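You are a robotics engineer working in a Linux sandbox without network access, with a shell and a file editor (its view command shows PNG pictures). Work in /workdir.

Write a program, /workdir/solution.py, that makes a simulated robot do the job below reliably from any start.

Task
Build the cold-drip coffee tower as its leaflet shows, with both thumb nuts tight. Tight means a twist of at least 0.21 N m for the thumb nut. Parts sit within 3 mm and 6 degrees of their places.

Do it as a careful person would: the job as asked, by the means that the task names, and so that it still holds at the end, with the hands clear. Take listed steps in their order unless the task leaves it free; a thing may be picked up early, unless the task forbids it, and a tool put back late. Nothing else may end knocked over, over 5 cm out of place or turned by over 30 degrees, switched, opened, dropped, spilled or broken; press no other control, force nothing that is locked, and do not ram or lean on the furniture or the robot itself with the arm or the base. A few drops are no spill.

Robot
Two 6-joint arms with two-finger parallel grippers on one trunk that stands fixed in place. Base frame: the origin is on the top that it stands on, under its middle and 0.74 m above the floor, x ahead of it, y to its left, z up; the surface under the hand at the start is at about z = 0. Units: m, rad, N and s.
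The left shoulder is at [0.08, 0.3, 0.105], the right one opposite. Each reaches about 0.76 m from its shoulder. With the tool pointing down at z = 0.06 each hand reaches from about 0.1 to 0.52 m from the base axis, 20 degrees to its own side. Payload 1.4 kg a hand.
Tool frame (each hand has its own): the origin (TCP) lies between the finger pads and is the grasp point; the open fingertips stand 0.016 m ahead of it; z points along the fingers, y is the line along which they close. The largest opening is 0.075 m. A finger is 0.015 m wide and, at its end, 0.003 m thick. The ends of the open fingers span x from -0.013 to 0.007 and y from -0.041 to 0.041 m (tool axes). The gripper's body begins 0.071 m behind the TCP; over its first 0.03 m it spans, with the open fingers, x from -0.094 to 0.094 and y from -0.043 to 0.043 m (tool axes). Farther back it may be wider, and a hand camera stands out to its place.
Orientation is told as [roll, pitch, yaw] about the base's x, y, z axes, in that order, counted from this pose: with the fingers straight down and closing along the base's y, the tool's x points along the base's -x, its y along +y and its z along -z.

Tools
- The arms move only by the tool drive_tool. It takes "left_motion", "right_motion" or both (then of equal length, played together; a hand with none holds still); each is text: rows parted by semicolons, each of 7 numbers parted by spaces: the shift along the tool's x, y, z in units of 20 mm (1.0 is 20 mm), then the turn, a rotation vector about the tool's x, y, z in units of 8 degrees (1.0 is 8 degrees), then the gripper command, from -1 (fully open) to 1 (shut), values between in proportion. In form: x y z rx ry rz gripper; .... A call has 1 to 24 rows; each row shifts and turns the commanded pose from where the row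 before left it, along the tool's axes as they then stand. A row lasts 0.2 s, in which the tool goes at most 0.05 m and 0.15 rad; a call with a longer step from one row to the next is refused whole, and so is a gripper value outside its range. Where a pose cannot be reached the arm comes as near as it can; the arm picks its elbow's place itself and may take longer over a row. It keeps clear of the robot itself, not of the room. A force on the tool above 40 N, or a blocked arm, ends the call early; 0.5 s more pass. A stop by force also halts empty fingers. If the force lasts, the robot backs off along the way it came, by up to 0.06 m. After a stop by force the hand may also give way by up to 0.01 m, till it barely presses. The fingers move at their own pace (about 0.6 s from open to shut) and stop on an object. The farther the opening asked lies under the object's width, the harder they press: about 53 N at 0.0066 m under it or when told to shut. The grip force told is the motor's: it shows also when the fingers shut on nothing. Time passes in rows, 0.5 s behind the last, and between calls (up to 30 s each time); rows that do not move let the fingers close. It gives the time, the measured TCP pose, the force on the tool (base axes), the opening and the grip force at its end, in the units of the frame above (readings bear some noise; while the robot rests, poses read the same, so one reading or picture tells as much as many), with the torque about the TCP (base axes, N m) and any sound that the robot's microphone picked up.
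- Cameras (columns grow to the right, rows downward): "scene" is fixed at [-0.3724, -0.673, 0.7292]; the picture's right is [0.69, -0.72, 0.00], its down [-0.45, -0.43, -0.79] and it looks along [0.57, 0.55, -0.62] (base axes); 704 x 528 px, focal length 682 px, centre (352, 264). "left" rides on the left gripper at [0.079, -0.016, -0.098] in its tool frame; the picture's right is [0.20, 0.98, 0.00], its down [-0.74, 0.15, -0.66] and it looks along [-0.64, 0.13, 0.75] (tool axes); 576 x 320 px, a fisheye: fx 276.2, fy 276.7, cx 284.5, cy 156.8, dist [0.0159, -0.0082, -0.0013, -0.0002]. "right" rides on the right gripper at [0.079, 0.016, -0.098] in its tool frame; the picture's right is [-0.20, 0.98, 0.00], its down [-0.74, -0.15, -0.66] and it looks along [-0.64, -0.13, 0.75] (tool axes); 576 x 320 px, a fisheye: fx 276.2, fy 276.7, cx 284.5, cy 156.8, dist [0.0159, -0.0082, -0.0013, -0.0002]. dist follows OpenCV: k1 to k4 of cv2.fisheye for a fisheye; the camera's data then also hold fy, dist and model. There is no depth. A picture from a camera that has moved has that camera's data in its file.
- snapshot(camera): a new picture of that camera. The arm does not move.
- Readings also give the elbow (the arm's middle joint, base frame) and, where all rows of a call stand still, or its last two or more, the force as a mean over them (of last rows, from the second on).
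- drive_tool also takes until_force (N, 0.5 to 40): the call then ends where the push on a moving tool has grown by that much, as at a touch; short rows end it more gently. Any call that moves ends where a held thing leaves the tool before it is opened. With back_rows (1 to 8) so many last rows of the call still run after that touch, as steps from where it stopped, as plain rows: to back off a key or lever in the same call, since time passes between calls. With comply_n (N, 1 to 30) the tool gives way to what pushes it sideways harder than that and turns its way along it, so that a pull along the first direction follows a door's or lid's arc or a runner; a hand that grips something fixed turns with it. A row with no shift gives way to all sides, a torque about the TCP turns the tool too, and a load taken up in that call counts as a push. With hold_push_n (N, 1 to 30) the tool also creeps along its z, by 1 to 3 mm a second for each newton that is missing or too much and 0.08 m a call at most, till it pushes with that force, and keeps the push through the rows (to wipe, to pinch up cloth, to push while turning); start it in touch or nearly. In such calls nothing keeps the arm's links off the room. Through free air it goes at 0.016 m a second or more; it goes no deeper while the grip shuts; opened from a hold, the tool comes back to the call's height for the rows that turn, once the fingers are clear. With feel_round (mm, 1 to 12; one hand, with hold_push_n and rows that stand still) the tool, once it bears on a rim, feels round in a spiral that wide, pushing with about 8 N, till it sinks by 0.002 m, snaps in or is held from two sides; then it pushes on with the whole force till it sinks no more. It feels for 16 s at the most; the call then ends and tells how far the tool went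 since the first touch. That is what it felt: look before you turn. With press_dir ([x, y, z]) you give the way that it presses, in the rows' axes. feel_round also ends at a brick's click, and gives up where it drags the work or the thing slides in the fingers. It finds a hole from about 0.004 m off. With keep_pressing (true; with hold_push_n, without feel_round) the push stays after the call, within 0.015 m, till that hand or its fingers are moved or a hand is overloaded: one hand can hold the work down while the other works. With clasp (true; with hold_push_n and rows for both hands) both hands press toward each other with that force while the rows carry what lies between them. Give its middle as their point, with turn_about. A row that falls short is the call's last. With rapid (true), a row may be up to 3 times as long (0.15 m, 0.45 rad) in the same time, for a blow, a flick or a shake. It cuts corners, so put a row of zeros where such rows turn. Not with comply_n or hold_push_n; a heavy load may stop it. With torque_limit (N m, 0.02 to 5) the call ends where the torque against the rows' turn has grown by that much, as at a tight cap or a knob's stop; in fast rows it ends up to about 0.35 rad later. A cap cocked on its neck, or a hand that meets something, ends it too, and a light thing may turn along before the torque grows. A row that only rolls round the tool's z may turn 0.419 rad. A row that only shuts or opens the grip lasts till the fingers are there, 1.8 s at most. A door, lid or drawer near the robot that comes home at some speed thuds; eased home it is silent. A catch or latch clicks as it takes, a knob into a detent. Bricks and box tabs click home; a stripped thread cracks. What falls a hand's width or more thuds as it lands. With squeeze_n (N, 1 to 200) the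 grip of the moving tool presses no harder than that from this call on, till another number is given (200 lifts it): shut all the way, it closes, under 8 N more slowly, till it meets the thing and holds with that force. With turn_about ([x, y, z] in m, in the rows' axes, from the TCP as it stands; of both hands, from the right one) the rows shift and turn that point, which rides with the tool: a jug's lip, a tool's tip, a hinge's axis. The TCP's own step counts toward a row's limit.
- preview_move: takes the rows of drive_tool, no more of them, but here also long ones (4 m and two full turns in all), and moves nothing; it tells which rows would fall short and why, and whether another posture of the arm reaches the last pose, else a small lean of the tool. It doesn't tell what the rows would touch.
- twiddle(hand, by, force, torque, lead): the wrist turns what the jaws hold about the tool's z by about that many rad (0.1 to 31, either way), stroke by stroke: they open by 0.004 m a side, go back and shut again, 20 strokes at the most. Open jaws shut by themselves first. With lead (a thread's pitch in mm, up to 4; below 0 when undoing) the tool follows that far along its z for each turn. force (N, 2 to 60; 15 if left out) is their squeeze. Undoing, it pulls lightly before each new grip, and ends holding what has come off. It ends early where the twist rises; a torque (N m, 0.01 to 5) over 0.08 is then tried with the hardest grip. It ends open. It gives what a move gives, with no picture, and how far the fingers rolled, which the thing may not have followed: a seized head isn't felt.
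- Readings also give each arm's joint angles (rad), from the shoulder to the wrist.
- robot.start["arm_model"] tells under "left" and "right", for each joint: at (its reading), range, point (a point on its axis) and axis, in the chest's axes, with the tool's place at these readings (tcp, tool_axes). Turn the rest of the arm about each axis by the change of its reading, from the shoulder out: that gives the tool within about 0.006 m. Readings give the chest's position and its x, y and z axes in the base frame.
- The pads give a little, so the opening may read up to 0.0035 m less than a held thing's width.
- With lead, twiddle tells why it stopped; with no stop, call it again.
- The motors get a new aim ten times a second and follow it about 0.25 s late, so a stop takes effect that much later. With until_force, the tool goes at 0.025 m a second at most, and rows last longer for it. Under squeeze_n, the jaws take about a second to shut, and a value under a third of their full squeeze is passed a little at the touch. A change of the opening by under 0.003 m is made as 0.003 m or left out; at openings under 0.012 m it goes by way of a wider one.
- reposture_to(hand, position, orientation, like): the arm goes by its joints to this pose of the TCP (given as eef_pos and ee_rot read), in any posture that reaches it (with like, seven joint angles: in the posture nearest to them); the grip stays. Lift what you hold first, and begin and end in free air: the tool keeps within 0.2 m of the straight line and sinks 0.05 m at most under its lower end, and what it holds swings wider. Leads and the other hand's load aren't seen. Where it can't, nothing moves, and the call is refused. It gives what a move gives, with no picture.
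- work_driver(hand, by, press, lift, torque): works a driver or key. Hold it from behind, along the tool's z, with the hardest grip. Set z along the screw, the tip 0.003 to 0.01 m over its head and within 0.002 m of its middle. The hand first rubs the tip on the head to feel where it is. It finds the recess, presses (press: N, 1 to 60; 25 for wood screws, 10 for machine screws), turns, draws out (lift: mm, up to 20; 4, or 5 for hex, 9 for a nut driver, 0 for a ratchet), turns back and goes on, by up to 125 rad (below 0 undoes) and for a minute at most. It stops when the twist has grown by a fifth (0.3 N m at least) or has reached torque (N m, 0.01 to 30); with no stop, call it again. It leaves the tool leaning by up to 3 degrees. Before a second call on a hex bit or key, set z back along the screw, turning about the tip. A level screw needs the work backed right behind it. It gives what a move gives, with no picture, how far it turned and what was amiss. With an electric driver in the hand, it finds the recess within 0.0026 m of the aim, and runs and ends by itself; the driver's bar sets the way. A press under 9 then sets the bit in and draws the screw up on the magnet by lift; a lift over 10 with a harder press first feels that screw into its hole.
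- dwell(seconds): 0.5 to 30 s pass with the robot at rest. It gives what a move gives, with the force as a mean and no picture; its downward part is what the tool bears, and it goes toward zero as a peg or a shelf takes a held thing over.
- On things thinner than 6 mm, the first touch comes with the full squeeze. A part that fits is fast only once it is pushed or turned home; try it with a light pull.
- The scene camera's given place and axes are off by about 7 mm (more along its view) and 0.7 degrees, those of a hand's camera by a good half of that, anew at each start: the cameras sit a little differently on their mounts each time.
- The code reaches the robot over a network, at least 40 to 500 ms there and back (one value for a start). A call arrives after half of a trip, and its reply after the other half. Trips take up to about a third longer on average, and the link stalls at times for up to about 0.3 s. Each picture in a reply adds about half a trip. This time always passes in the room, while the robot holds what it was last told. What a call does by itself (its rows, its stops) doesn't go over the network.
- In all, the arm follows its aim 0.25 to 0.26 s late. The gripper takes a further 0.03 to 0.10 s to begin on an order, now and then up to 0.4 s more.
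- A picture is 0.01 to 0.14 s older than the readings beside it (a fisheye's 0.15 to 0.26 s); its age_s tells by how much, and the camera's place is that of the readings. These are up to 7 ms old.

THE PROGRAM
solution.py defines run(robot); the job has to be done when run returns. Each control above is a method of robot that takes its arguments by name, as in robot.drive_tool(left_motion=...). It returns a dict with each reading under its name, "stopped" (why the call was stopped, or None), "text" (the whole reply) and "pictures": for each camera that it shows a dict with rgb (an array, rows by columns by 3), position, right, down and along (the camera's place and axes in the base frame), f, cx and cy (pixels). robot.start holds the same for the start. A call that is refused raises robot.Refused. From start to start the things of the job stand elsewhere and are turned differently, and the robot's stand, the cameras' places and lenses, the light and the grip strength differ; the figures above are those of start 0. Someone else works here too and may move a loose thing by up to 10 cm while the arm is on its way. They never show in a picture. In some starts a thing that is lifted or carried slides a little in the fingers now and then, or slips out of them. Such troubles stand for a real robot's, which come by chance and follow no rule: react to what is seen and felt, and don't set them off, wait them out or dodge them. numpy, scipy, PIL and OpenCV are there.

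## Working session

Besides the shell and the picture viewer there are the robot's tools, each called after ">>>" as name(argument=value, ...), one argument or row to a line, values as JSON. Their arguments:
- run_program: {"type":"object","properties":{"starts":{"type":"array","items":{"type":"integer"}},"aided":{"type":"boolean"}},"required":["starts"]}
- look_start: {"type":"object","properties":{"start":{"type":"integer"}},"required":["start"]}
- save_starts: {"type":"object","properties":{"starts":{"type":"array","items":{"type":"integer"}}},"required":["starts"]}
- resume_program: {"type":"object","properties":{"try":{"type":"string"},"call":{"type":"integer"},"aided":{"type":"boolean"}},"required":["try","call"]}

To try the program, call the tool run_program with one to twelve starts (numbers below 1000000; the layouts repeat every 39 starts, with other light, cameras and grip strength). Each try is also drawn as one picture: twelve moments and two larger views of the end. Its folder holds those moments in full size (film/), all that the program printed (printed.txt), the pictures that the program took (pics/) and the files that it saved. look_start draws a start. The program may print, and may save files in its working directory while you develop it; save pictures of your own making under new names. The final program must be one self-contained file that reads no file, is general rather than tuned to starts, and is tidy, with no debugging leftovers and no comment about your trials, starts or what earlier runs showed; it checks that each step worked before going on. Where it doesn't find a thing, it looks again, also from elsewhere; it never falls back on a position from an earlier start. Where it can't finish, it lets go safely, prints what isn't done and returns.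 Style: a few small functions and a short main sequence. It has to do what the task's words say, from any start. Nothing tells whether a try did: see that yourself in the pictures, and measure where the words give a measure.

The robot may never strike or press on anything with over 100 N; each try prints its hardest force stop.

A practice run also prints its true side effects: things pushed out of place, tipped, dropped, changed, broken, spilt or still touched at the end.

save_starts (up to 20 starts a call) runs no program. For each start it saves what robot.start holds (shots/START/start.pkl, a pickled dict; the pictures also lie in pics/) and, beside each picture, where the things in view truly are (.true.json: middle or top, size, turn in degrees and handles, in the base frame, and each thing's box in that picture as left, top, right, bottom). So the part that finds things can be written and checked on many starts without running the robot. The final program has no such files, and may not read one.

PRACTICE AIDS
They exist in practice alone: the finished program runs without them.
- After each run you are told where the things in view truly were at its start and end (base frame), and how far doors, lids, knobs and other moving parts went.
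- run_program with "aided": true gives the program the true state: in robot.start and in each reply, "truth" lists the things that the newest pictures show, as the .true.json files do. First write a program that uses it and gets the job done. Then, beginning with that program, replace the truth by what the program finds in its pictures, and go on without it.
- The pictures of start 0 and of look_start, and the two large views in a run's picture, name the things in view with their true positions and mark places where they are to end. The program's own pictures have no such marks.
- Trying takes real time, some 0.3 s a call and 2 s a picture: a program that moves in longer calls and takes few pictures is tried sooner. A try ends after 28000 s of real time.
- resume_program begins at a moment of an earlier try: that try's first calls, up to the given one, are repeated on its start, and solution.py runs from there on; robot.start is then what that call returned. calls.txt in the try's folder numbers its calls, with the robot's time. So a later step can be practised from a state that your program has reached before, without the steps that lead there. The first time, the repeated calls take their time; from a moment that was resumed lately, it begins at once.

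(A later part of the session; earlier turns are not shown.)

View /workdir/runs/025_start298/film.png

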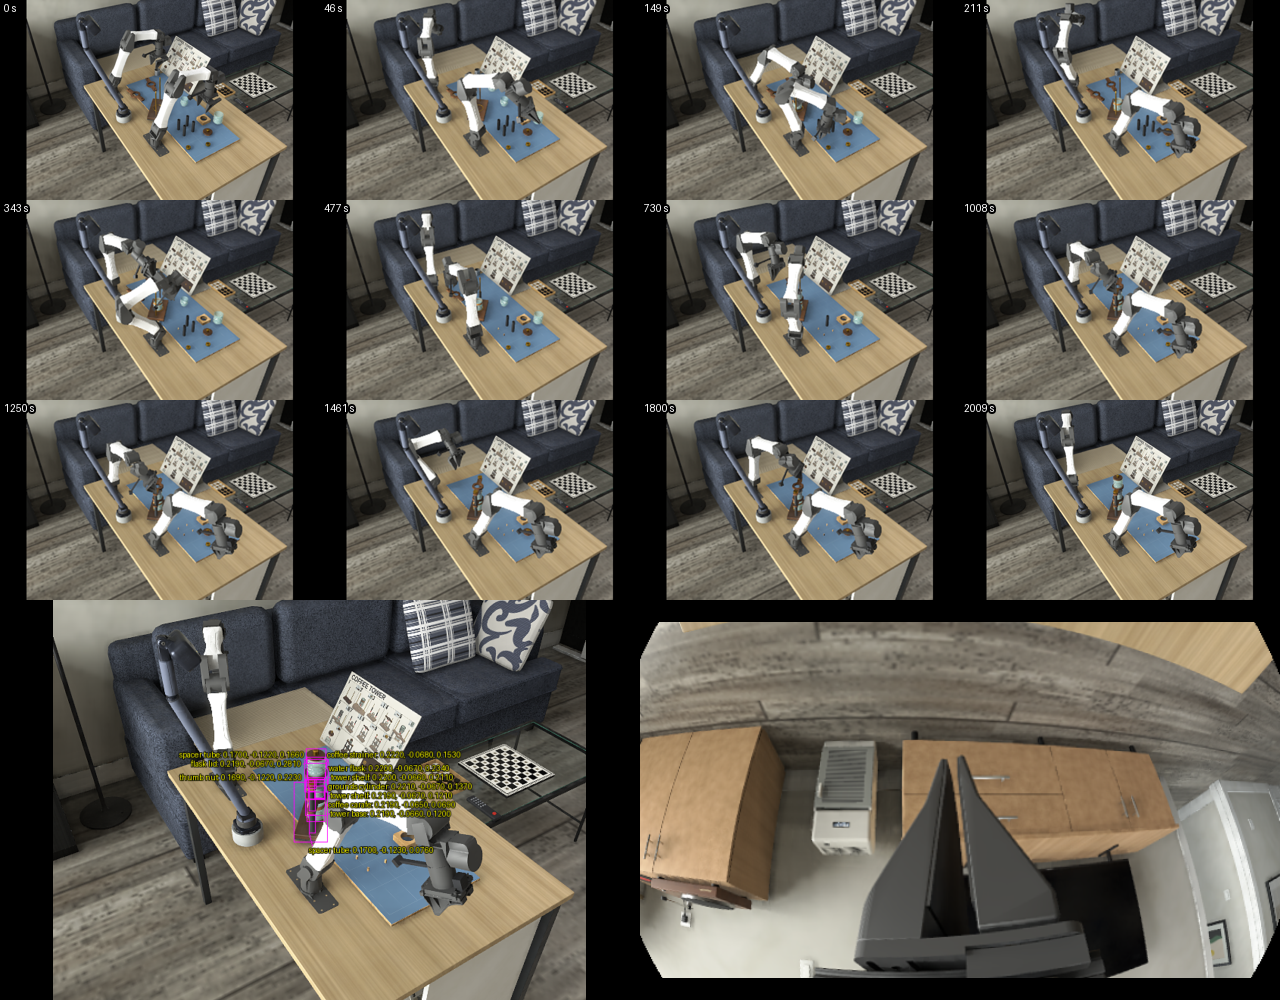

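```bash
cd /workdir && ls runs/025_start298/pics | sort -n | grep png | tail -12 && ls runs/025_start298/pics | wc -l && python3 - <<'E'
import cv2,glob,re,numpy as np
fs=sorted(glob.glob('runs/025_start298/pics/*.png'),key=lambda f:int(re.findall(r'(\d+)_',f.split('/')[-1])[0]))[-4:]
print(fs)
ims=[cv2.resize(cv2.imread(f),(864,480),interpolation=cv2.INTER_CUBIC) for f in fs]
cv2.imwrite('/tmp/e298.png',np.vstack([np.hstack(ims[:2]),np.hstack(ims[2:])]))
E
sed -n 900,1008p runs/025_start298/calls.txt | awk '{printf "%s:%s:%s ", $1,$2,substr($4,1,2)}'; echo; sed -n 1,60p src/h_plan.py
```

```text
1064_right.png
1065_left.png
1067_right.png
1068_left.png
1070_right.png
1071_left.png
1074_left.png
1075_right.png
1080_left.png
1085_right.png
1090_left.png
1096_right.png
754
['runs/025_start298/pics/1080_left.png', 'runs/025_start298/pics/1085_right.png', 'runs/025_start298/pics/1090_left.png', 'runs/025_start298/pics/1096_right.png']
900:1753.3:sn 901:1754.8:dr 902:1756.5:dr 903:1758.2:dr 904:1759.8:dr 905:1761.5:dr 906:1763.2:dr 907:1764.8:dr 908:1766.4:dr 909:1768.1:dr 910:1769.7:dr 911:1771.3:dr 912:1772.4:re 913:1773.5:re 914:1774.7:dr 915:1775.0:sn 916:1779.0:dr 917:1779.3:sn 918:1780.8:dr 919:1782.1:dr 920:1783.8:dr 921:1785.5:dr 922:1787.1:dr 923:1788.2:re 924:1789.2:re 925:1790.5:dr 926:1790.9:sn 927:1793.2:dr 928:1793.5:sn 929:1795.0:dr 930:1796.3:dr 931:1797.5:dr 932:1798.9:dr 933:1800.1:dr 934:1801.8:dr 935:1803.4:dr 936:1804.5:re 937:1805.5:re 938:1806.8:dr 939:1807.1:sn 940:1809.4:dr 941:1811.3:dr 942:1816.9:dr 943:1818.0:dr 944:1819.4:dr 945:1824.9:dr 946:1825.2:sn 947:1827.6:dr 948:1827.9:sn 949:1830.0:dr 950:1830.3:sn 951:1832.6:dr 952:1833.8:dr 953:1835.1:dr 954:1836.3:dr 955:1836.6:sn 956:1838.6:dr 957:1840.7:dr 958:1841.0:sn 959:1847.0:dr 960:1848.0:dr 961:1855.3:dr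 962:1856.3:dr 963:1856.7:sn 964:1857.2:sn 965:1859.7:dr 966:1861.0:dr 967:1861.3:sn 968:1861.8:sn 969:1863.5:dr 970:1863.8:sn 971:1864.3:sn 972:1866.9:dr 973:1867.2:sn 974:1867.7:sn 975:1869.5:dr 976:1871.6:dr 977:1871.9:sn 978:1872.4:sn 979:1879.1:dr 980:1880.2:dr 981:1886.0:dr 982:1887.3:dr 983:1888.7:dr 984:1889.0:sn 985:1891.3:dr 986:1891.7:sn 987:1893.8:dr 988:1895.0:dr 989:1895.4:sn 990:1897.9:dr 991:1899.2:dr 992:1900.4:dr 993:1900.7:sn 994:1902.2:dr 995:1904.3:dr 996:1904.6:sn 997:1910.7:dr 998:1917.2:dr 999:1917.5:sn 1000:1918.0:sn 1001:1920.5:dr 1002:1921.8:dr 1003:1923.1:dr 1004:1923.5:sn 1005:1924.0:sn 1006:1925.6:dr 1007:1926.0:sn 1008:1926.5:sn 


# ---------------------------------------------------------------- planning

# The leaflet's steps. In mm on the base: where a part goes, the height at which it rests, the height at
# which it begins to fit closely, and how far it may slide home by itself; then the part that centres it.
Step = namedtuple('Step', 'kind x seat rim drop within')
STEPS = [Step('carafe', 0, 25, 28, 0, None),
         Step('tube', -75, 25, 219, 45, None), Step('tube', 75, 25, 219, 45, None),
         Step('shelf', 0, 105, 219, 30, None),
         Step('grounds', 0, 99, 115, 0, None), Step('strainer', 0, 119.5, 153, 12, 'grounds'),
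         Step('tube', -75, 115, 219, 20, None), Step('tube', 75, 115, 219, 20, None),
         Step('shelf', 0, 195, 219, 0, None),
         Step('nut', -75, 213, 219, 0, None), Step('nut', 75, 213, 219, 0, None),
         Step('flask', 0, 184.5, 194.5, 0, None), Step('lid', 0, 256, 263, 0, 'flask')]
# Ways to hold round parts, the best first. In mm: their width, the point of the fingers that meets their axis, and its heights.
HOLDS = {'carafe': [(58, 0, (36, 50, 20))], 'tube': [(18, 6, (65, 71)), (18, 12, (65,))], 'grounds': [(52, 0, (36, 44, 24))],
         'strainer': [(43.4, 7, (37, 42, 15))], 'flask': [(58, 0, (48, 62, 34))], 'lid': [(18, 9, (24, 27)), (58, 10, (11, 16))],
         'nut': [(27.6, 10, (10, 11.5, 13, 4, 1))]}
UP = np.array([0, 0, 1.])


class Seat(Thing):
    """A part as it would rest on the base or on the board."""

    def __init__(self, kind, holder, local, rim=0., drop=0.):
        super().__init__(kind, local)
        self.holder, self.rim, self.drop = holder, rim, drop

    def above(self, height):
        """The shift that raises a pose square off the holder."""
        return shift(*self.holder.pose[:3, 2] * height)


def off_axis(rig, thing):
    """The x and y of a thing on the base."""
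    return (inv(rig.one('base').pose) @ thing.pose)[:2, 3]


def seat_of(rig, step):
    x, y = off_axis(rig, rig.one(step.within)) / 2 if step.within else (step.x * MM, 0)
    return Seat(step.kind, rig.one('base'), shift(x, y, step.seat * MM), (step.rim - step.seat) * MM, step.drop * MM)


def free_seats(rig, thing, attitudes):
    """Places on the board with room all round, where a part can rest in one of some attitudes."""
    board, seats = rig.one('board'), []
    others = [other for other in rig.things if other not in (thing, board)] + [Thing('board', board.pose, board.solids[2:])]
    for x, y, yaw, which in rig.rng.uniform([-.15, -.41, -np.pi, 0], [.15, .41, np.pi, len(attitudes)], (3000, 4)):
        local = shift(x, y) @ spin(2, yaw) @ attitudes[int(which)] @ shift(*-thing.middle)
        points = carry(local, thing.points)
        seat = Seat(thing.kind, board, shift(z=.01 - points[:, 2].min()) @ local)
        points = carry(seat.pose, thing.points[::3]) if (abs(points[:, :2]) < [.158, .42]).all() else None
        if points is not None and min(other.distance(points).min() for other in others) > .025:
            seats.append(seat)
            if len(seats) == 40:
                break
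    return seats
```

View /tmp/e298.png

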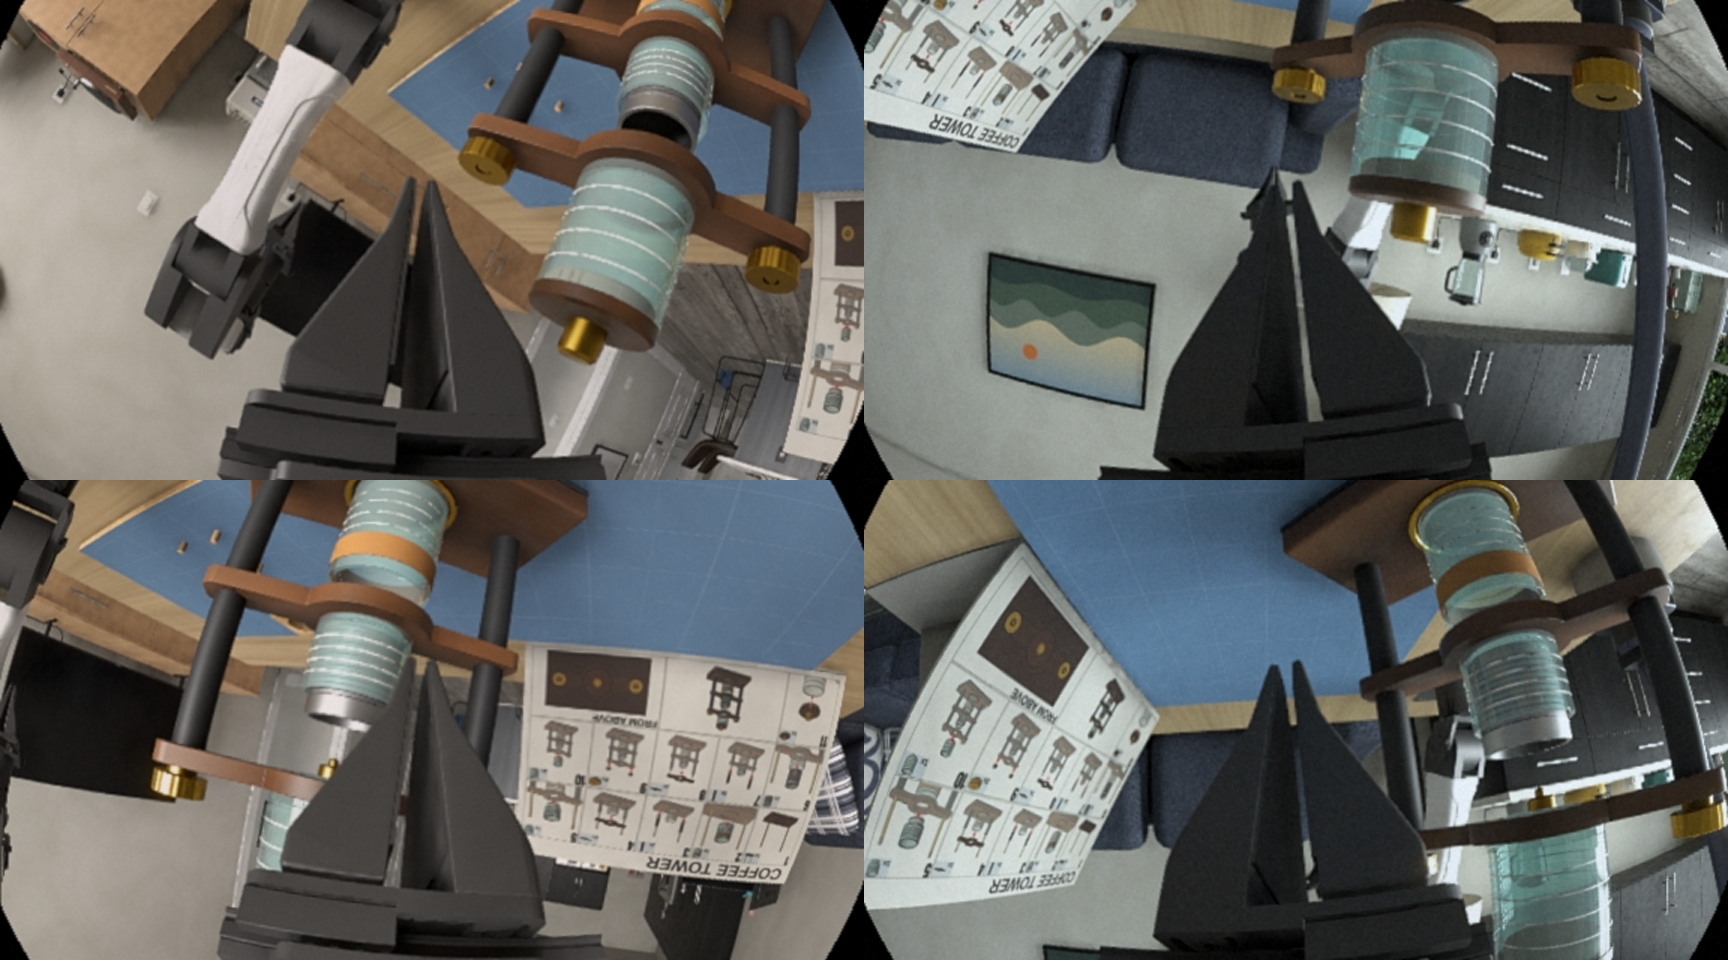

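```bash
cd /workdir && cat src/f_rig.py src/e_fit.py | cut -c1-200
```

```text
# ---------------------------------------------------------------- the robot

# Joint angles of the left arm, mirrored for the right, from which the cameras cover the table.
SURVEY = np.array([
    [0, -.09, 1.25, 1.36, 0, 0], [-.6, -.3, 1.45, 1.35, -.1, -.8], [-.73, -.66, 1.79, 1.21, -.36, -1.61],
    [-.09, -.31, 1.66, 1.24, .46, -1.9], [.55, -.85, 1.98, 1.3, .57, -1.9], [1.18, -.52, 1.82, 1.4, .63, -1.9],
    [.7, -.23, 1.48, 1.47, .83, -1.9], [.7, -.45, 1.5, 1.4, .35, .1], [1.03, -.25, 1.47, 1.21, .2, 1.9],
    [.15, .11, 1.41, 1.47, -.77, 1.78], [-.06, -.61, 1.83, 1.27, -.7, 1.86], [-.89, -.71, 1.95, 1.43, -.69, 1.9],
    [-.99, -.33, 1.66, 1.47, -.61, 1.9], [-.47, -.27, 1.45, 1.35, -.07, .97]])
PARK = np.array([1.2, .4, 1, 1.35, 0, 0])


def mirrored(arm, q):
    return q * [arm.side, 1, 1, 1, arm.side, arm.side]


class Rig:
    """The robot and what it knows of the things around it."""

    def __init__(self, robot):
        self.robot, self.rng = robot, np.random.default_rng(0)
        self.arms = [Arm(name, robot.start) for name in SIDES]
        self.things, self.support, self.covariance = [], {}, np.diag(np.tile(SPREAD, 2) ** 2)
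        self.lost, self.mounted, self.setbacks, self.caution = [], {}, 0, 1.
        self.mast = Thing('mast', spin(1, -.2))
        self.fixed = [Thing('table', shift()), self.mast] + [Thing('foot', shift(.06, .3 * side)) for side in (1, -1)]

    def other(self, arm):
        return self.arms[arm is self.arms[0]]

    def one(self, kind):
        return next(thing for thing in self.things + self.lost if thing.kind == kind)

    def loose(self):
        """The things that may get out of place: those on the table, and those in the tower that no rod holds."""
        return [thing for thing in self.things if thing.kind not in FIXTURES and (
            not thing.holder or thing.holder in self.things and thing.kind not in ('tube', 'shelf', 'nut'))]

    def call(self, control, aims, **arguments):
        """Uses a control that leaves some arms with new commands, and takes in the readings."""
        try:
            reply = getattr(self.robot, control)(**arguments)
        except self.robot.Refused as refusal:
            raise Stopped(refusal) from None
        for number, arm in enumerate(self.arms):
            before, arm.aim = arm.reading, aims.get(arm, arm.aim)
            arm.read(reply)
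            keep, wobble = np.exp(-norm(arm.reading - before) / .25), number * len(SPREAD) + np.r_[WOBBLE]
            self.covariance[wobble] *= keep
            self.covariance[:, wobble] *= keep
            self.covariance[wobble, wobble] += (1 - keep ** 2) * SPREAD[WOBBLE] ** 2
            arm.errors[WOBBLE] *= keep
            arm.correct()
        return reply

    # ---- moving

    def drive(self, aims, **options):
        """Plays commands, given for each arm that moves."""
        aims = {arm: arm.spaced(each) for arm, each in aims.items()}
        length = max(map(len, aims.values()))
        for i in range(0, length, 24):
            parts = {arm: (each + each[-1:] * length)[i:min(i + 24, length)] for arm, each in aims.items()}
            rows = {arm.name + '_motion': arm.rows(part) for arm, part in parts.items()}
            reply = self.call('drive_tool', {arm: part[-1] for arm, part in parts.items()}, **rows, **options)
            if reply['stopped'] or any('out of reach' in key for key in reply):
                self.relax()
                raise Stopped(reply['stopped'] or 'a pose was out of reach')

    def relax(self):
        """Makes the places where the arms stand their commands; a stop of one arm resets those of both."""
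        aims = {arm: np.clip(arm.reading, LOW + .005, HIGH - .005) for arm in self.arms}
        for arm in self.arms:
            pose = frames(arm.plan, aims[arm])[-1] @ DOWN
            self.call('reposture_to', aims, hand=arm.name, position=pose[:3, 3].tolist(),
                      orientation=Rotation.from_matrix(pose[:3, :3]).as_euler('xyz').tolist())

    def follow(self, arm, *paths, pace=1., free=True, **options):
        """Takes an arm along dense joint paths, one after the other."""
        if not np.isfinite(np.vstack(paths)).all():
            raise Trouble('a pose is out of reach')
        path = np.vstack([paced(each, pace) for each in paths])
        self.drive({arm: arm.aims([*path, path[-1]])}, **options)
        if free:
            arm.learn(abs(path[-1] - path[max(-6, -len(path))]) > .01, .3)

    def slide(self, arm, goal, **options):
        self.follow(arm, straight(arm, arm.pose, goal), **options)

    def retreat(self, arm, distance):
        """Draws a hand back and up, as far as the arm allows."""
        self.follow(arm, arm.within_reach(straight(arm, arm.pose, backed(arm.pose, distance))), pace=.7, free=False)

    def creep(self, arm, goal, points, tolerance):
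        """Brings an arm the last millimetres to a tool pose, judged at some points, reversing few joints."""
        target = solve(arm.stand, goal)
        weights = [np.c_[np.eye(3), np.cross(point, np.eye(3))] * [[1], [1], [.4]] / len(points) ** .5 for point in points]
        effect = np.vstack(weights + [.04 * np.eye(6)[3:]]) @ twists(arm.stand, target)
        levers, stuck = norm(effect, axis=0), np.zeros(6, bool)
        for _ in range(4):
            miss = effect @ (target - arm.q)
            if not norm(miss) > tolerance:
                break
            options = []
            for flips in np.ndindex(*[2] * 6):
                way = np.where(arm.way < 0, -1, 1) * (1 - 2 * np.array(flips))
                step, rest = nnls(np.vstack([effect * way, np.diag(.15 * levers)]), np.r_[miss, np.zeros(6)])
                options.append((np.hypot(rest, .0015 * norm(levers * flips)), step * way))
            step = min(options, key=lambda option: option[0])[1]
            step[abs(step) * levers < .05 * MM] = 0
            way, before = np.sign(step), arm.reading
            turned = np.where(way < 0, *arm.drag(arm.q)) - .002 * way
            lead = np.where(way * arm.way < 0, turned, arm.aim - arm.reading + .0015 * way * stuck)
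            lead = np.clip(lead, *arm.drag(arm.q) + [[-.012], [.012]])
            arm.way = np.where(way, way, arm.way)
            self.drive({arm: [arm.command(arm.q + step, lead)] * 2})
            moved = (arm.reading - before) * way
            stuck = moved < .3 * abs(step)
            arm.learn(moved > .0012, .6)

    def space(self, arm, openings=None, more=()):
        things = [thing for thing in self.things if thing is not arm.held]
        load = [carry(arm.held.local, arm.held.points)] if arm.held else []
        things += [self.mast] + self.other(arm).things() + list(more)
        return Space(arm, things, [arm.width] if openings is None else openings, load)

    def travel(self, arm, goal, opening=None):
        """Takes an arm to joint angles by a clear way; the fingers move only where they have room."""
        if opening and abs(opening - arm.opening) > MM:
            here, there = self.space(arm, np.linspace(arm.width, opening, 4))(np.array([arm.q, goal]))
            if here < .003:
                self.travel(arm, goal if there > .003 else mirrored(arm, PARK))
            wide = arm.opening
            self.grip(arm, opening)
            if arm.width > opening + .005:
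                self.grip(arm, wide)
                self.retreat(arm, .04)
                raise Trouble('something is between the fingers')
        if abs(goal - arm.q).max() > .04:
            corners = route(self.space(arm), arm.q, goal, self.rng)
            self.follow(arm, *map(between, corners, corners[1:]))

    def grip(self, arm, opening, **options):
        arm.opening = opening
        try:
            self.drive({arm: [arm.aim]}, **options)
        except Stopped:
            self.drive({arm: [arm.aim]}, **options)

    # ---- seeing

    def snap(self, arm):
        return View(arm, self.robot.snapshot(camera=arm.name)['pictures'][arm.name], self.arms)

    def survey(self):
        """Raises both hands and takes pictures from all round."""
        self.relax()
        views = []
        for q in [None, *SURVEY]:
            goals = {arm: arm.q - [0, 0, .65, 0, 0, 0] if q is None else mirrored(arm, q) for arm in self.arms}
            paths = {arm: paced(between(arm.q, goal)) for arm, goal in goals.items()}
            self.drive({arm: arm.aims([*path, path[-1]]) for arm, path in paths.items()})
            for arm in self.arms:
                arm.opening = SHUT
                if q is not None:
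                    views.append(self.snap(arm))
        return views

    def doubt(self, thing, spread, frame=None, fresh=False):
        """Adds doubt about a thing's pose, in the axes of a frame given in its own; fresh forgets the old."""
        if thing not in self.things:
            self.things.append(thing)
            self.covariance = block_diag(self.covariance, np.zeros((6, 6)))
        own = 2 * len(SPREAD) + 6 * self.things.index(thing) + np.arange(6)
        if fresh:
            self.covariance[own] = self.covariance[:, own] = 0
        root = (np.eye(6) if frame is None else adjoint(frame)) * np.multiply(spread, [MM] * 3 + [DEG] * 3)
        self.covariance[np.ix_(own, own)] += root @ root.T + 1e-12 * np.eye(6)

    def loosen(self, thing, amount, fresh=False):
        """Adds doubt in every direction, such that a thing's surface may be off by about so many mm."""
        angle = amount * MM / norm(thing.points - thing.middle, axis=1).mean() / DEG
        level = thing.pose[2, 2] > np.cos(DEG) and not fresh
        self.doubt(thing, np.array([amount] * 3 + [angle] * 3) * [1, 1, 1 - level / 2, 1 - .9 * level, 1 - .9 * level, 1], shift(*thing.middle), fresh)

    def lose(self, thing):
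        """Forgets where a thing is."""
        own = 2 * len(SPREAD) + 6 * self.things.index(thing) + np.arange(6)
        self.covariance = np.delete(np.delete(self.covariance, own, 0), own, 1)
        if thing.holder in self.arms:
            thing.holder.held = None
        thing.local, thing.holder, thing.missed = thing.pose, None, 0
        self.mounted = {step: part for step, part in self.mounted.items() if part is not thing}
        self.things.remove(thing)
        self.lost.append(thing)

    def fasten(self, thing, holder):
        """Lets a thing ride on another from now on."""
        thing.local, thing.holder = inv(holder.pose) @ thing.pose, holder
        self.loosen(thing, .5, fresh=True)

    def absorb(self, views, rounds=4):
        """Brings the arms' errors and all poses up to date with some pictures."""
        self.covariance, found = fit(views, self.things, self.things + self.fixed, self.arms, self.covariance, rounds)
        self.found = found  # DEV
        self.support = {thing: (count, max(coloured, .7 * sharp)) for thing, (count, coloured, sharp) in found.items()}

    def look(self, *arms, first=None):
        """Takes in a new picture from each of some hands, and notes the things that fail to show in them."""
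        for thing in self.things:
            self.doubt(thing, (.1, .1, .03, .02, .02, .05))
        views = [self.snap(arm) for arm in arms]
        if first:
            first(views)
        self.absorb(views)
        for view in [view for view in views if view.astray]:
            wobble = self.arms.index(view.arm) * len(SPREAD) + np.r_[WOBBLE]
            self.covariance[wobble, wobble] += .008 ** 2
            self.absorb(views)
        for thing, (count, support) in self.support.items():
            thing.missed = max(0, thing.missed + min(count, 80) * (.25 - support))


# ---------------------------------------------------------------- fitting outlines

class Outline:
    """The edges that things should show in a view, and the edges found near them."""

    def __init__(self, view, things, scene):
        self.view = view
        eye, scene = view.pose[:3, 3], things + [each for each in scene if each not in things] + view.limbs
        lines = []
        for number, thing in enumerate(things):
            pose = view.pose_of(thing)
            gap = max(norm(pose[:3, 3] - eye), .1) * GAPS.get(thing.kind, .012)
            parts = [line for solid in thing.solids for line in solid.edges(carry(inv(pose), eye[None])[0], gap)]
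            points, ways = map(np.vstack, zip(*parts))
            lines.append(np.c_[carry(pose, points), ways @ pose[:3, :3].T, np.full(len(points), number)])
        lines = np.vstack(lines)
        lines = lines[view.inside(view.pixels(lines[:, :3]))]
        self.points, self.owner = lines[:, :3], lines[:, 6].astype(int)
        self.pixels = view.pixels(self.points)
        self.normals = unit(view.pixels(self.points + 1e-5 * lines[:, 3:6]) - self.pixels)[:, ::-1] * [1, -1]
        own, self.colours = self.sides(scene, .2)
        self.expected = np.where(own, self.colours, -1)
        self.keep(own.any(1) & (self.colours[:, 0] != self.colours[:, 1]) & (self.colours.max(1) < len(TINTS)))
        self.keep((self.sides(scene, 1.8)[1] == self.colours).all(1))
        slope = np.stack([((view.pixels(self.points + step) - self.pixels) * self.normals).sum(1)
                          for step in 1e-5 * np.eye(3)], 1) / 1e-5
        self.slope = np.c_[slope, np.cross(self.points, slope)]

    def keep(self, chosen):
        for name, values in vars(self).items():
            if isinstance(values, np.ndarray):
                setattr(self, name, values[chosen])

    def across(self, offsets):
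        return self.pixels[:, None] + np.reshape(offsets, (-1, 1)) * self.normals[:, None]

    def sides(self, scene, offset):
        """On either side of each edge point: whether its own thing shows there, and the colour."""
        rays = self.view.rays(self.across([-offset, offset]).reshape(-1, 2))
        _, owner, colour = self.view.cast(scene, rays)
        return owner.reshape(-1, 2) == self.owner[:, None], colour.reshape(-1, 2)

    def search(self, reach):
        """Sets the offsets and strengths of the likeliest edges within reach pixels of each point."""
        offsets = np.arange(-reach - 3, reach + 3.1)
        spots = np.float32(self.across(offsets))
        profile = np.stack([ndimage.map_coordinates(plane, spots.T[::-1], np.float32, order=1, mode='nearest').T
                            for plane in self.view.image.transpose(2, 0, 1)], -1)
        change = norm(profile[:, 2:] - profile[:, :-2], axis=-1)
        before, here, after = change[:, 1:-3], change[:, 2:-2], change[:, 3:-1]
        profile **= 1 / GAMMA
        contrast = ((profile[:, 4:-2] - profile[:, 2:-4]) ** 2).sum(-1)
        strength = (here > before) * (here >= after) * contrast / (contrast + 12 ** 2) * self.view.inside(spots[:, 3:-3])
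        found = offsets[3:-3] + (after - before) / np.maximum(4 * here - 2 * (before + after), 1e-6)
        self.sharp = np.minimum((strength * np.exp(-found ** 2)).sum(1), 1)
        likely, rows = materials(profile), np.arange(len(profile))
        ends = likely[:, 1:-5], likely[:, 5:-1]
        for side in 0, 1:
            inner, outer = [end[rows, :, self.expected[:, side]] for end in (ends[side], ends[1 - side])]
            agrees = np.clip(1.5 * (inner - outer) + .3 * inner + .03, 0, 1)
            strength *= np.where(self.expected[:, side, None] >= 0, agrees, 1)
        best = np.argsort(-strength * np.exp(-(offsets[3:-3] / reach) ** 2), axis=1)[:, :4]
        self.found, self.strength = np.take_along_axis(found, best, 1), np.take_along_axis(strength, best, 1)


# The angle between edge points as the camera sees them, where it is not the usual one, and their noise in pixels.
GAPS, NOISE = {'board': .04, 'nut': .006, 'leaflet': .04}, 2.


def fit(views, things, scene, arms, covariance, rounds):
    """Moves the things, and the arms' errors, so that the outlines meet their edges in the views.

    The state holds the errors of each arm, then a small step of each thing. Gives its new covariance
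    and, for each thing, how many of its edge points were in view, which part of them was found
    in its colours, and which part in any colours. A view whose edges mostly fail to meet is marked as astray.
    """
    size, errors, poses = len(SPREAD), [arm.errors for arm in arms], [thing.local for thing in things]
    state, prior, doubt = np.zeros(len(covariance)), inv(covariance), covariance
    for turn in range(rounds):
        slopes, outlines = [], []
        for view in views:
            motion = np.zeros((len(things), 6, len(state)))
            for number, thing in enumerate(things):
                motion[number, :, size * len(arms) + 6 * number:][:, :6] = adjoint(view.pose_of(thing))
                if thing.holder in arms:
                    motion[number, :, size * arms.index(thing.holder):][:, :MOUNT.start] = view.tool(thing.holder)[1]
                elif thing.holder in things:
                    motion[number, :, size * len(arms) + 6 * things.index(thing.holder):][:, :6] = adjoint(thing.holder.pose)
            if view.arm in arms:
                motion[:, :, size * arms.index(view.arm):][:, :, :size] -= view.locate()
            outline = Outline(view, things, scene)
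            slope = np.zeros((len(outline.owner), len(state)))
            for number in np.unique(outline.owner):
                slope[outline.owner == number] = outline.slope[outline.owner == number] @ motion[number]
            outline.doubt = np.minimum(np.sqrt((slope @ doubt * slope).sum(1)), 12) * (1 if turn == 0 else 2) + .3 * (rounds - turn)
            outline.search(int(4 + 2.2 * outline.doubt.max(initial=0)))
            slopes.append(slope)
            outlines.append(outline)
        slope, start = np.vstack(slopes), state
        found, strength, sharp, widths, owner = [np.concatenate([getattr(outline, name) for outline in outlines])
                                                 for name in ('found', 'strength', 'sharp', 'doubt', 'owner')]
        for cooling in 1, 1, .7, .5, .35, .2, .1, 0, 0:
            width = np.hypot(.7, widths * cooling)[:, None]
            share = strength * np.exp(-((found - (slope @ (state - start))[:, None]) / width) ** 2 / 2)
            trust = share.sum(1) / (share.sum(1) + .15)
            target = (share * found).sum(1) / (share.sum(1) + 1e-12) + slope @ start
            weighted = slope.T * trust / (NOISE ** 2 + (widths * cooling) ** 2)
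            doubt = inv(prior + weighted @ slope)
            state = doubt @ (weighted @ target)
        for arm, old, step in zip(arms, errors, state[:size * len(arms)].reshape(-1, size)):
            arm.errors = old + step
            arm.correct()
        for thing, old, step in zip(things, poses, state[size * len(arms):].reshape(-1, 6)):
            thing.local = old @ nudge(step)
    for view, part in zip(views, np.split(trust, np.cumsum([len(each) for each in slopes]))):
        view.astray = len(part) > 60 and part.mean() < .33
    counts = np.bincount(owner, minlength=len(things))
    parts = [np.bincount(owner, each, len(things)) / np.maximum(counts, 1) for each in (trust, sharp)]
    return (doubt + doubt.T) / 2, dict(zip(things, zip(counts, *parts)))
```

```bash
cd /workdir && cat dev/rerun.py; cat dev/errs.py; ls runs | sed 's/_start.*//' | uniq -c | tail -12; ls runs/023_start*/ -d; ls runs/023_start271 | grep -v '^v0\|^v1' | head -40; ls runs/023_start271 | wc -l; cat runs/025_start298/pics/1096_right.json
```

```text
# exact replay of a logged run from a checkpoint with the code of that run (src_NNN); stops at a call and hands over the live state
import sys,types,glob,pickle,numpy as np,cv2
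sys.path.insert(0,'/workdir/dev')
from view import sheet,folder
np.set_printoptions(precision=4,suppress=True,linewidth=200)
def module(src):
    S=types.ModuleType('S'); sys.modules['S']=S
    for f in sorted(glob.glob('/workdir/%s/[a-z]_*.py'%src))+['/workdir/dev/log.py']: exec(compile(open(f).read(),f,'exec'),S.__dict__)
    S.say=print; return S
class Halt(BaseException): pass
class Tape:
    class Refused(Exception): pass
    def __init__(s,d,i,stop,hook): s.d,s.i,s.stop,s.hook=d,i,stop,hook; s.log=pickle.load(open(d+'/log.pkl','rb')); s.truth=None; s.off=None
    def __getattr__(s,name):
        def call(**k):
            s.i+=1
            if s.i>s.stop: raise Halt
            n,kk,r,_=s.log[s.i]; assert n==name,(s.i,n,name)
            if kk!=k and not s.off: s.off=s.i; print('differs from',s.i)
            s.truth=r.get('truth',s.truth)
            if s.hook: s.hook(s.i,name,k,r)
            return dict(r,pictures={c:dict(p,rgb=cv2.imread(s.d+'/v%04d.png'%s.i)[...,::-1].copy()) for c,p in r.get('pictures',{}).items()})
        return call
def rerun(S,n,s,stop,hook=None,box=None):
    "runs till the call after `stop` is about to be made; gives the rig and the frames' locals"
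    d=folder(n,s); data=max([c for c in (pickle.load(open(f,'rb')) for f in glob.glob(d+'/ck_*.pkl')) if c[2]<stop],key=lambda c:c[2])
    tape=S.L=Tape(d,data[2],stop,hook); rig,parts=S.restore(tape,data); todo=list(parts)
    if box is not None: box.append(rig)
    try:
        for step in S.STEPS:
            part=todo.pop(0)[1] if todo else S.persist(rig,S.mount,step)
            if step.kind=='nut': todo.pop(0) if todo else S.persist(rig,S.screw,part)
            rig.mounted[step]=part
        S.finish(rig)
    except Halt:
        tb=sys.exc_info()[2]; F={}
        while tb: F[tb.tb_frame.f_code.co_name]=dict(tb.tb_frame.f_locals); tb=tb.tb_next
        return rig,F
def overlay(S,v,things,scene,k=6,at=None,r=45,gam=.8):
    v.locate(); o=S.Outline(v,things,scene); o.search(4); m=cv2.resize((255*(v.rgb/255.)**gam).astype('u1'),None,fx=k,fy=k,interpolation=cv2.INTER_CUBIC)
    good=((o.strength*np.exp(-o.found**2)).sum(1)>.15)
    for p,g in zip(o.pixels,good): cv2.circle(m,tuple(((p+.5)*k*16-8).round().astype(int)),20,(0,255,0) if g else (255,0,0),-1,cv2.LINE_AA,4)
    if at is not None:
        c=(v.pixels(np.array([at]))[0]*k).astype(int).clip(-200,3600); r*=k; m=np.pad(m,((r+900,r+1900),(r+900,r+900),(0,0)))[c[1]+900:c[1]+900+2*r,c[0]+900:c[0]+900+2*r]
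    return np.ascontiguousarray(m[::-1,::-1])
def watch_looks(S,f):
    "calls f(rig,views,call) after each absorb"
    real=S.Rig.absorb
    def absorb(rig,views,*a):
        real(rig,views,*a); f(rig,views,rig.robot.i)
    S.Rig.absorb=absorb
# true lateral errors of the middle parts against the tower's axis (from the tubes), and the base's travel
import sys,pickle,numpy as np,glob
for d in sorted(glob.glob('/workdir/runs/%s_start*'%sys.argv[1])):
    log=pickle.load(open(d+'/log.pkl','rb')); last={}; track=[]
    for i,e in enumerate(log):
        T=e[2].get('truth') or []
        for t in T:
            if t['name']=='tower base': track.append((i,np.array(t['centre']),t['yaw'],t['tilt']))
        if i>len(log)-40:
            for t in T: last[t['name'],round(t['centre'][2]/.03),round(t['centre'][0]/.1),round(t['centre'][1]/.1)]=t
    by=lambda n:np.array([t['centre'] for k,t in last.items() if k[0]==n])
    sh=by('tower shelf'); lo,hi=sh[sh[:,2].argmin()],sh[sh[:,2].argmax()]; b=by('tower base')[-1]
    ax=(hi-lo)/np.linalg.norm(hi-lo) if track[-1][3]>0 else np.array([0,0,1.]); o=lo if track[-1][3]>0 else b
    s=''
    for n in 'coffee carafe','grounds cylinder','coffee strainer','water flask','flask lid':
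        p=by(n)[-1]-o; s+=' %s %.1f/%d'%(n.split()[n[0] in 'cwf'][:4],1e3*np.linalg.norm(p-ax*(p@ax)),[t for k,t in last.items() if k[0]==n][-1]['tilt'])
    jumps=[(b[0],int(1e3*np.linalg.norm(a[1]-b[1])),b[2]-a[2]) for a,b in zip(track,track[1:]) if np.linalg.norm(a[1]-b[1])>.0025 or abs(a[2]-b[2])>1.5]
    print(d[-7:],s,'| base tilt',track[0][3],track[-1][3],'jumps',jumps)
      2 013
     12 014
     11 016
     11 017
     11 018
     11 019
     11 020
     11 021
     11 022
     11 023
      4 024
     11 025
runs/023_start236/
runs/023_start238/
runs/023_start245/
runs/023_start247/
runs/023_start248/
runs/023_start254/
runs/023_start257/
runs/023_start265/
runs/023_start268/
runs/023_start270/
runs/023_start271/
calls.txt
ck_0.pkl
ck_1.pkl
ck_10.pkl
ck_11.pkl
ck_12.pkl
ck_13.pkl
ck_14.pkl
ck_15.pkl
ck_2.pkl
ck_3.pkl
ck_4.pkl
ck_5.pkl
ck_6.pkl
ck_7.pkl
ck_8.pkl
ck_9.pkl
film
film.png
log.pkl
out.txt
pics
printed.txt
s_left.png
s_right.png
s_scene.png
solution.py
446
{"position": [0.3469, -0.2423, 0.2022], "right": [-0.9866, -0.0168, 0.1628], "down": [0.1479, 0.3329, 0.9313], "along": [-0.0698, 0.9428, -0.3259], "f": 276.2, "cx": 284.5, "cy": 156.8, "fy": 276.7, "dist": [0.0159, -0.0082, -0.0013, -0.0002], "model": "fisheye", "age_s": 0.182}
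```

```bash
cd /workdir && export OMP_NUM_THREADS=1 OPENBLAS_NUM_THREADS=1 && for r in 022 023; do python3 dev/errs.py $r | cut -c1-95; done; for d in runs/02[23]_start*; do echo -n "${d#runs/} "; grep -h "REVIEW" $d/out.txt | sed -E 's/.*(grounds[^;]*;) (strainer[^;]*;).*/\1 \2/' | tr '\n' '|' | tr -s ' '; echo; grep -h "CENTRE" $d/out.txt | tr -s ' '; done
```

```text
tart199  cara 0.0/0 grou 1.4/0 stra 2.2/0 flas 184.9/32 lid 174.0/0 | base tilt 0 0 jumps [(978
tart200  cara 2.0/0 grou 1.0/0 stra 0.0/0 flas 1.0/0 lid 1.0/0 | base tilt 0 0 jumps []
tart202  cara 1.4/0 grou 1.4/0 stra 1.0/0 flas 1.0/0 lid 1.0/0 | base tilt 0 0 jumps []
tart204  cara 1.4/0 grou 1.0/0 stra 0.0/0 flas 1.0/0 lid 1.4/0 | base tilt 0 0 jumps []
tart207  cara 2.2/0 grou 1.4/0 stra 0.0/0 flas 1.0/0 lid 1.0/0 | base tilt 0 0 jumps []
tart211  cara 1.0/0 grou 0.0/0 stra 0.0/0 flas 2.0/0 lid 1.4/0 | base tilt 0 0 jumps []
tart212  cara 0.3/2 grou 0.7/2 stra 1.2/2 flas 0.0/2 lid 0.9/2 | base tilt 0 2 jumps [(579, 3, 
tart217  cara 1.2/8 grou 2.0/9 stra 0.3/8 flas 1.3/8 lid 1.6/8 | base tilt 8 8 jumps []
tart219  cara 1.7/2 grou 2.1/2 stra 2.0/2 flas 0.2/2 lid 1.1/2 | base tilt 2 2 jumps [(759, 2, 
tart227  cara 0.9/2 grou 0.5/2 stra 1.1/2 flas 1.5/2 lid 1.9/2 | base tilt 2 2 jumps []
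tart228  cara 2.2/0 grou 2.2/0 stra 1.0/0 flas 1.4/0 lid 1.0/0 | base tilt 0 0 jumps []
tart236  cara 1.0/0 grou 1.0/0 stra 1.0/0 flas 2.0/0 lid 1.4/0 | base tilt 0 0 jumps []
tart238  cara 1.4/0 grou 0.0/0 stra 1.0/0 flas 1.4/0 lid 1.4/0 | base tilt 0 0 jumps []
tart245  cara 1.4/0 grou 0.0/0 stra 1.4/0 flas 1.4/0 lid 0.0/0 | base tilt 0 0 jumps []
tart247  cara 1.0/0 grou 2.0/0 stra 1.4/0 flas 1.0/0 lid 1.4/0 | base tilt 0 0 jumps []
tart248  cara 1.0/0 grou 1.4/0 stra 2.2/0 flas 1.0/0 lid 1.0/0 | base tilt 0 0 jumps []
tart254  cara 2.0/0 grou 0.0/0 stra 0.0/0 flas 1.4/0 lid 1.4/0 | base tilt 0 0 jumps []
tart257  cara 2.2/0 grou 2.2/0 stra 1.0/0 flas 1.0/0 lid 1.4/0 | base tilt 0 0 jumps []
tart265  cara 1.0/0 grou 2.2/0 stra 0.0/0 flas 1.0/0 lid 0.0/0 | base tilt 0 0 jumps [(1023, 3,
tart268  cara 2.0/0 grou 1.0/0 stra 1.0/0 flas 2.2/0 lid 1.4/0 | base tilt 0 0 jumps []
tart270  cara 1.4/0 grou 0.0/0 stra 1.0/0 flas 1.4/0 lid 1.4/0 | base tilt 0 0 jumps []
tart271  cara 0.0/0 grou 1.0/0 stra 2.0/0 flas 1.0/0 lid 1.0/0 | base tilt 0 0 jumps []
022_start199 
022_start200 grounds [-0.1 -0.3 0.5] m0; strainer [-0.1 -0.5 0.6] m0;|
022_start202 grounds [-0.3 0.6 0.6] m0; strainer [-0.7 2.7 0.1] m0;|grounds [ 1. -1. 0.6] m0; strainer [0.7 1.3 0.4] m0;|
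[960 t=1788 r=4468] CENTRE grounds [-0.3 0.6] true[-1.1 1. ] strainer [-0.7 2.7] true[-1.1 2. ]
[982 t=1829 r=4540] CENTRED grounds [ 0.9 -0.5] true[ 1. -1.] strainer [0.8 1.3] true[ 0.9 -0. ]
022_start204 grounds [-0.4 -0.2 0.5] m0; strainer [ 0.1 -0.4 0.3] m0;|
022_start207 grounds [ 0.8 -0.3 0.6] m0; strainer [-0.3 -0.4 -0. ] m0;|
022_start211 grounds [ 1.8 -0.9 1. ] m0; strainer [ 3.5 -1.9 0.5] m0;|grounds [-0.4 -1.1 1.1] m0; strainer [ 3.7 -3.4 0.5] m0;|grounds [-0.4 0.7 1. ] m0; strainer [ 0.7 -0.5 0.6] m0;|
[1324 t=2608 r=5792] CENTRE grounds [ 1.8 -0.9] true[ 2.6 -1.7] strainer [ 3.5 -1.9] true[ 2.9 -3.1]
[1341 t=2636 r=5864] CENTRED grounds [-0.5 -1. ] true[ 0.3 -1.4] strainer [ 3.9 -3.4] true[ 0.7 -2.9]
[1362 t=2714 r=5946] CENTRE grounds [-0.4 -1.1] true[ 0.4 -1.4] strainer [ 3.7 -3.4] true[ 0.7 -2.8]
[1384 t=2750 r=6019] CENTRED grounds [-0.4 0.4] true[-0. 0.] strainer [ 0.6 -0.8] true[-0. 0.]
022_start212 grounds [ 0.1 -0. 0.8] m0; strainer [-1. 0.1 0.2] m0;|
022_start217 grounds [-0.8 3.4 -0.1] m0; strainer [-0.4 2.9 -0.1] m0;|grounds [-0.2 -0.8 0.7] m0; strainer [-0.7 2.1 -0.3] m0;|grounds [-0.4 -0.5 0.5] m0; strainer [-0.2 1.9 -0.1] m0;|grounds [-0.1 0.1 0.8] m0; strainer [-0.3 0.4 -0.6] m0;|
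[1287 t=2365 r=5928] CENTRE grounds [-0.8 3.4] true[0.1 2.8] strainer [-0.4 2.9] true[-0.5 4.6]
[1306 t=2413 r=5995] CENTRED grounds [-0.3 -0.1] true[-0.1 -0.4] strainer [-0.3 3.1] true[-0.7 1.4]
[1324 t=2487 r=6071] CENTRE flask [-1.5 0.8] true[-0.5 0.5] lid [-1.7 -0.1] true[-1. 0.2]
[1343 t=2526 r=6147] CENTRED flask [1. 0.8] true[1.2 1. ] lid [0.7 0.5] true[1.5 0.9]
[1359 t=2588 r=6213] CENTRE grounds [-0.4 -0.5] true[-0.2 -0.3] strainer [-0.2 1.9] true[-0.9 1.4]
[1376 t=2617 r=6291] CENTRED grounds [0. 0.1] true[ 0.7 -0. ] strainer [-0.5 1.6] true[0.3 0.8]
022_start219 grounds [1.3 0. 0.7] m0; strainer [ 2. 1.5 -0.4] m0;|grounds [ 0.5 -0. 0.8] m0; strainer [1. 1.6 0.2] m0;|grounds [-0.3 -1.4 0.6] m0; strainer [-0.4 -0.2 0.3] m0;|
[1266 t=2232 r=6194] CENTRE grounds [1.3 0. ] true[1.5 0.4] strainer [2. 1.5] true[2.8 1.9]
[1291 t=2276 r=6273] CENTRED grounds [ 0.3 -0.2] true[1.5 0.5] strainer [0.8 1.6] true[2.1 0.6]
[1310 t=2342 r=6355] CENTRE grounds [ 0.5 -0. ] true[1.5 0.4] strainer [1. 1.6] true[2.1 0.6]
[1332 t=2381 r=6433] CENTRED grounds [-0.5 -1.2] true[ 0.1 -2.1] strainer [-0.3 -0.3] true[ 0.7 -2. ]
022_start227 grounds [-1.7 -2. 1.1] m0; strainer [-1.5 -1.5 0.2] m0;|grounds [-0.3 -0.9 1.3] m0; strainer [-0.8 -0.9 0.4] m0;|grounds [-0.5 -0.5 1.4] m0; strainer [-0.7 -0.5 0. ] m1;|grounds [-0.5 -0.5 1. ] m0; strainer [-1. -0.6 0.3] m0;|
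[1092 t=2278 r=5505] CENTRE grounds [-1.7 -2. ] true[-1.9 -1.5] strainer [-1.5 -1.5] true[-1.9 -0.4]
[1110 t=2316 r=5572] CENTRED grounds [-0.7 -0.7] true[-0.7 -0.9] strainer [-1.5 -1.4] true[-0.7 0.2]
[1132 t=2396 r=5670] CENTRE flask [-0.6 0.5] true[-1. -0.9] lid [-1.7 -1. ] true[-2.1 -0.6]
[1148 t=2426 r=5731] CENTRED flask [-1. 0.2] true[-1.7 0.3] lid [-2. -0.1] true[-1.9 0.3]
[1169 t=2499 r=5826] CENTRE flask [-0.9 0.3] true[-1.5 0.5] lid [-1.9 0.2] true[-1.7 0.5]
[1186 t=2530 r=5881] CENTRED flask [ 0. -1.1] true[ 0.7 -1.4] lid [-0.9 -0.8] true[-0.6 -0.9]
022_start228 grounds [-1. -0.7 0.7] m0; strainer [0.1 0. 0.3] m0;|
023_start236 grounds [ 0.7 -1.8 0.6] m0; strainer [ 0.6 -2.4 0.3] m0;|grounds [0.1 0.5 0.5] m0; strainer [-0.2 0.4 0.4] m0;|
[1011 t=1742 r=4629] CENTRE grounds [ 0.7 -1.8] true[ 0.6 -0.8] strainer [ 0.6 -2.4] true[ 0.3 -2.2]
[1033 t=1782 r=4711] CENTRED grounds [0.4 0.6] true[-0.5 0.9] strainer [0. 0.1] true[-0.5 0.9]
023_start238 grounds [-1.1 -0.8 0.9] m0; strainer [-2. -1.3 0.6] m0;|grounds [0.2 1. 1. ] m0; strainer [-0.6 -0. 0.6] m0;|grounds [0. 0.7 1.1] m0; strainer [-0.6 -0.4 0.6] m0;|
[1237 t=1992 r=5012] CENTRE grounds [-1.1 -0.8] true[-0.9 -0.4] strainer [-2. -1.3] true[-1.4 -1.7]
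[1262 t=2034 r=5092] CENTRED grounds [-0.1 0.6] true[-0. -0.] strainer [-0.8 -0. ] true[ 0.3 -1. ]
[1280 t=2093 r=5168] CENTRE flask [-0.8 0.1] true[-0.7 -1.3] lid [-1.4 -1. ] true[-0.7 -1.3]
[1298 t=2119 r=5216] CENTRED flask [0.3 0.9] true[ 0.7 -0.6] lid [ 0.2 -0. ] true[ 0.5 -0.7]
023_start245 grounds [-0.6 0.4 0.7] m0; strainer [-0. -1.2 0.5] m0;|
023_start247 grounds [-1.2 -0.3 1.1] m0; strainer [-0.8 -0.4 0.1] m0;|
023_start248 grounds [0.5 0.9 0.8] m0; strainer [1.4 0.6 0.2] m0;|
023_start254 grounds [0.2 0.4 0.6] m0; strainer [-0. 0.2 0.5] m0;|grounds [0.1 0.4 0.6] m0; strainer [-0. 0.4 0.4] m0;|
[1027 t=1689 r=4330] CENTRE flask [-0.6 -0.9] true[-0.3 -2. ] lid [-1.6 -0.8] true[-1.1 -0.9]
[1046 t=1714 r=4391] CENTRED flask [-4. 1.6] true[0.9 0.6] lid [-0.3 0.6] true[0.7 0.5]
023_start257 grounds [1.8 0.9 0.5] m0; strainer [ 0.6 0.4 -0.1] m0;|
023_start265 grounds [0.4 0.9 1. ] m0; strainer [1.2 1.9 0.5] m0;|grounds [-0.8 -2.1 1.4] m0; strainer [0.9 1.4 0.2] m0;|
[1201 t=2354 r=5821] CENTRE grounds [0.4 0.9] true[0.5 0.9] strainer [1.2 1.9] true[1.4 2.7]
[1221 t=2393 r=5880] CENTRED grounds [-1.2 -1.2] true[-1.8 -1.3] strainer [1. 1.9] true[ 0.1 -0. ]
023_start268 grounds [-0.2 -0.1 0.6] m0; strainer [ 0.2 -0.2 0. ] m0;|
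023_start270 grounds [ 0.2 -0.3 1. ] m0; strainer [1.3 0.1 0.6] m0;|grounds [ 0. -0.5 1.1] m0; strainer [1.2 0.3 0.7] m0;|
[1241 t=2330 r=6494] CENTRE flask [1.1 1. ] true[1.2 1.4] lid [0.4 2. ] true[0.3 1.5]
[1260 t=2366 r=6548] CENTRED flask [ 0.6 -0.9] true[-0.7 -1. ] lid [-0.7 -0.1] true[-0.6 -1. ]
023_start271 grounds [1.1 1.4 0.9] m0; strainer [1.7 1.8 0.3] m0;|grounds [0. 0.2 0.6] m0; strainer [0.1 1.5 0.4] m0;|
[1121 t=1952 r=4592] CENTRE grounds [1.1 1.4] true[1.3 1.5] strainer [1.7 1.8] true[2. 2.2]
[1145 t=1998 r=4679] CENTRED grounds [0.1 0.6] true[0.6 0.7] strainer [0. 1.6] true[1.3 1.4]
```

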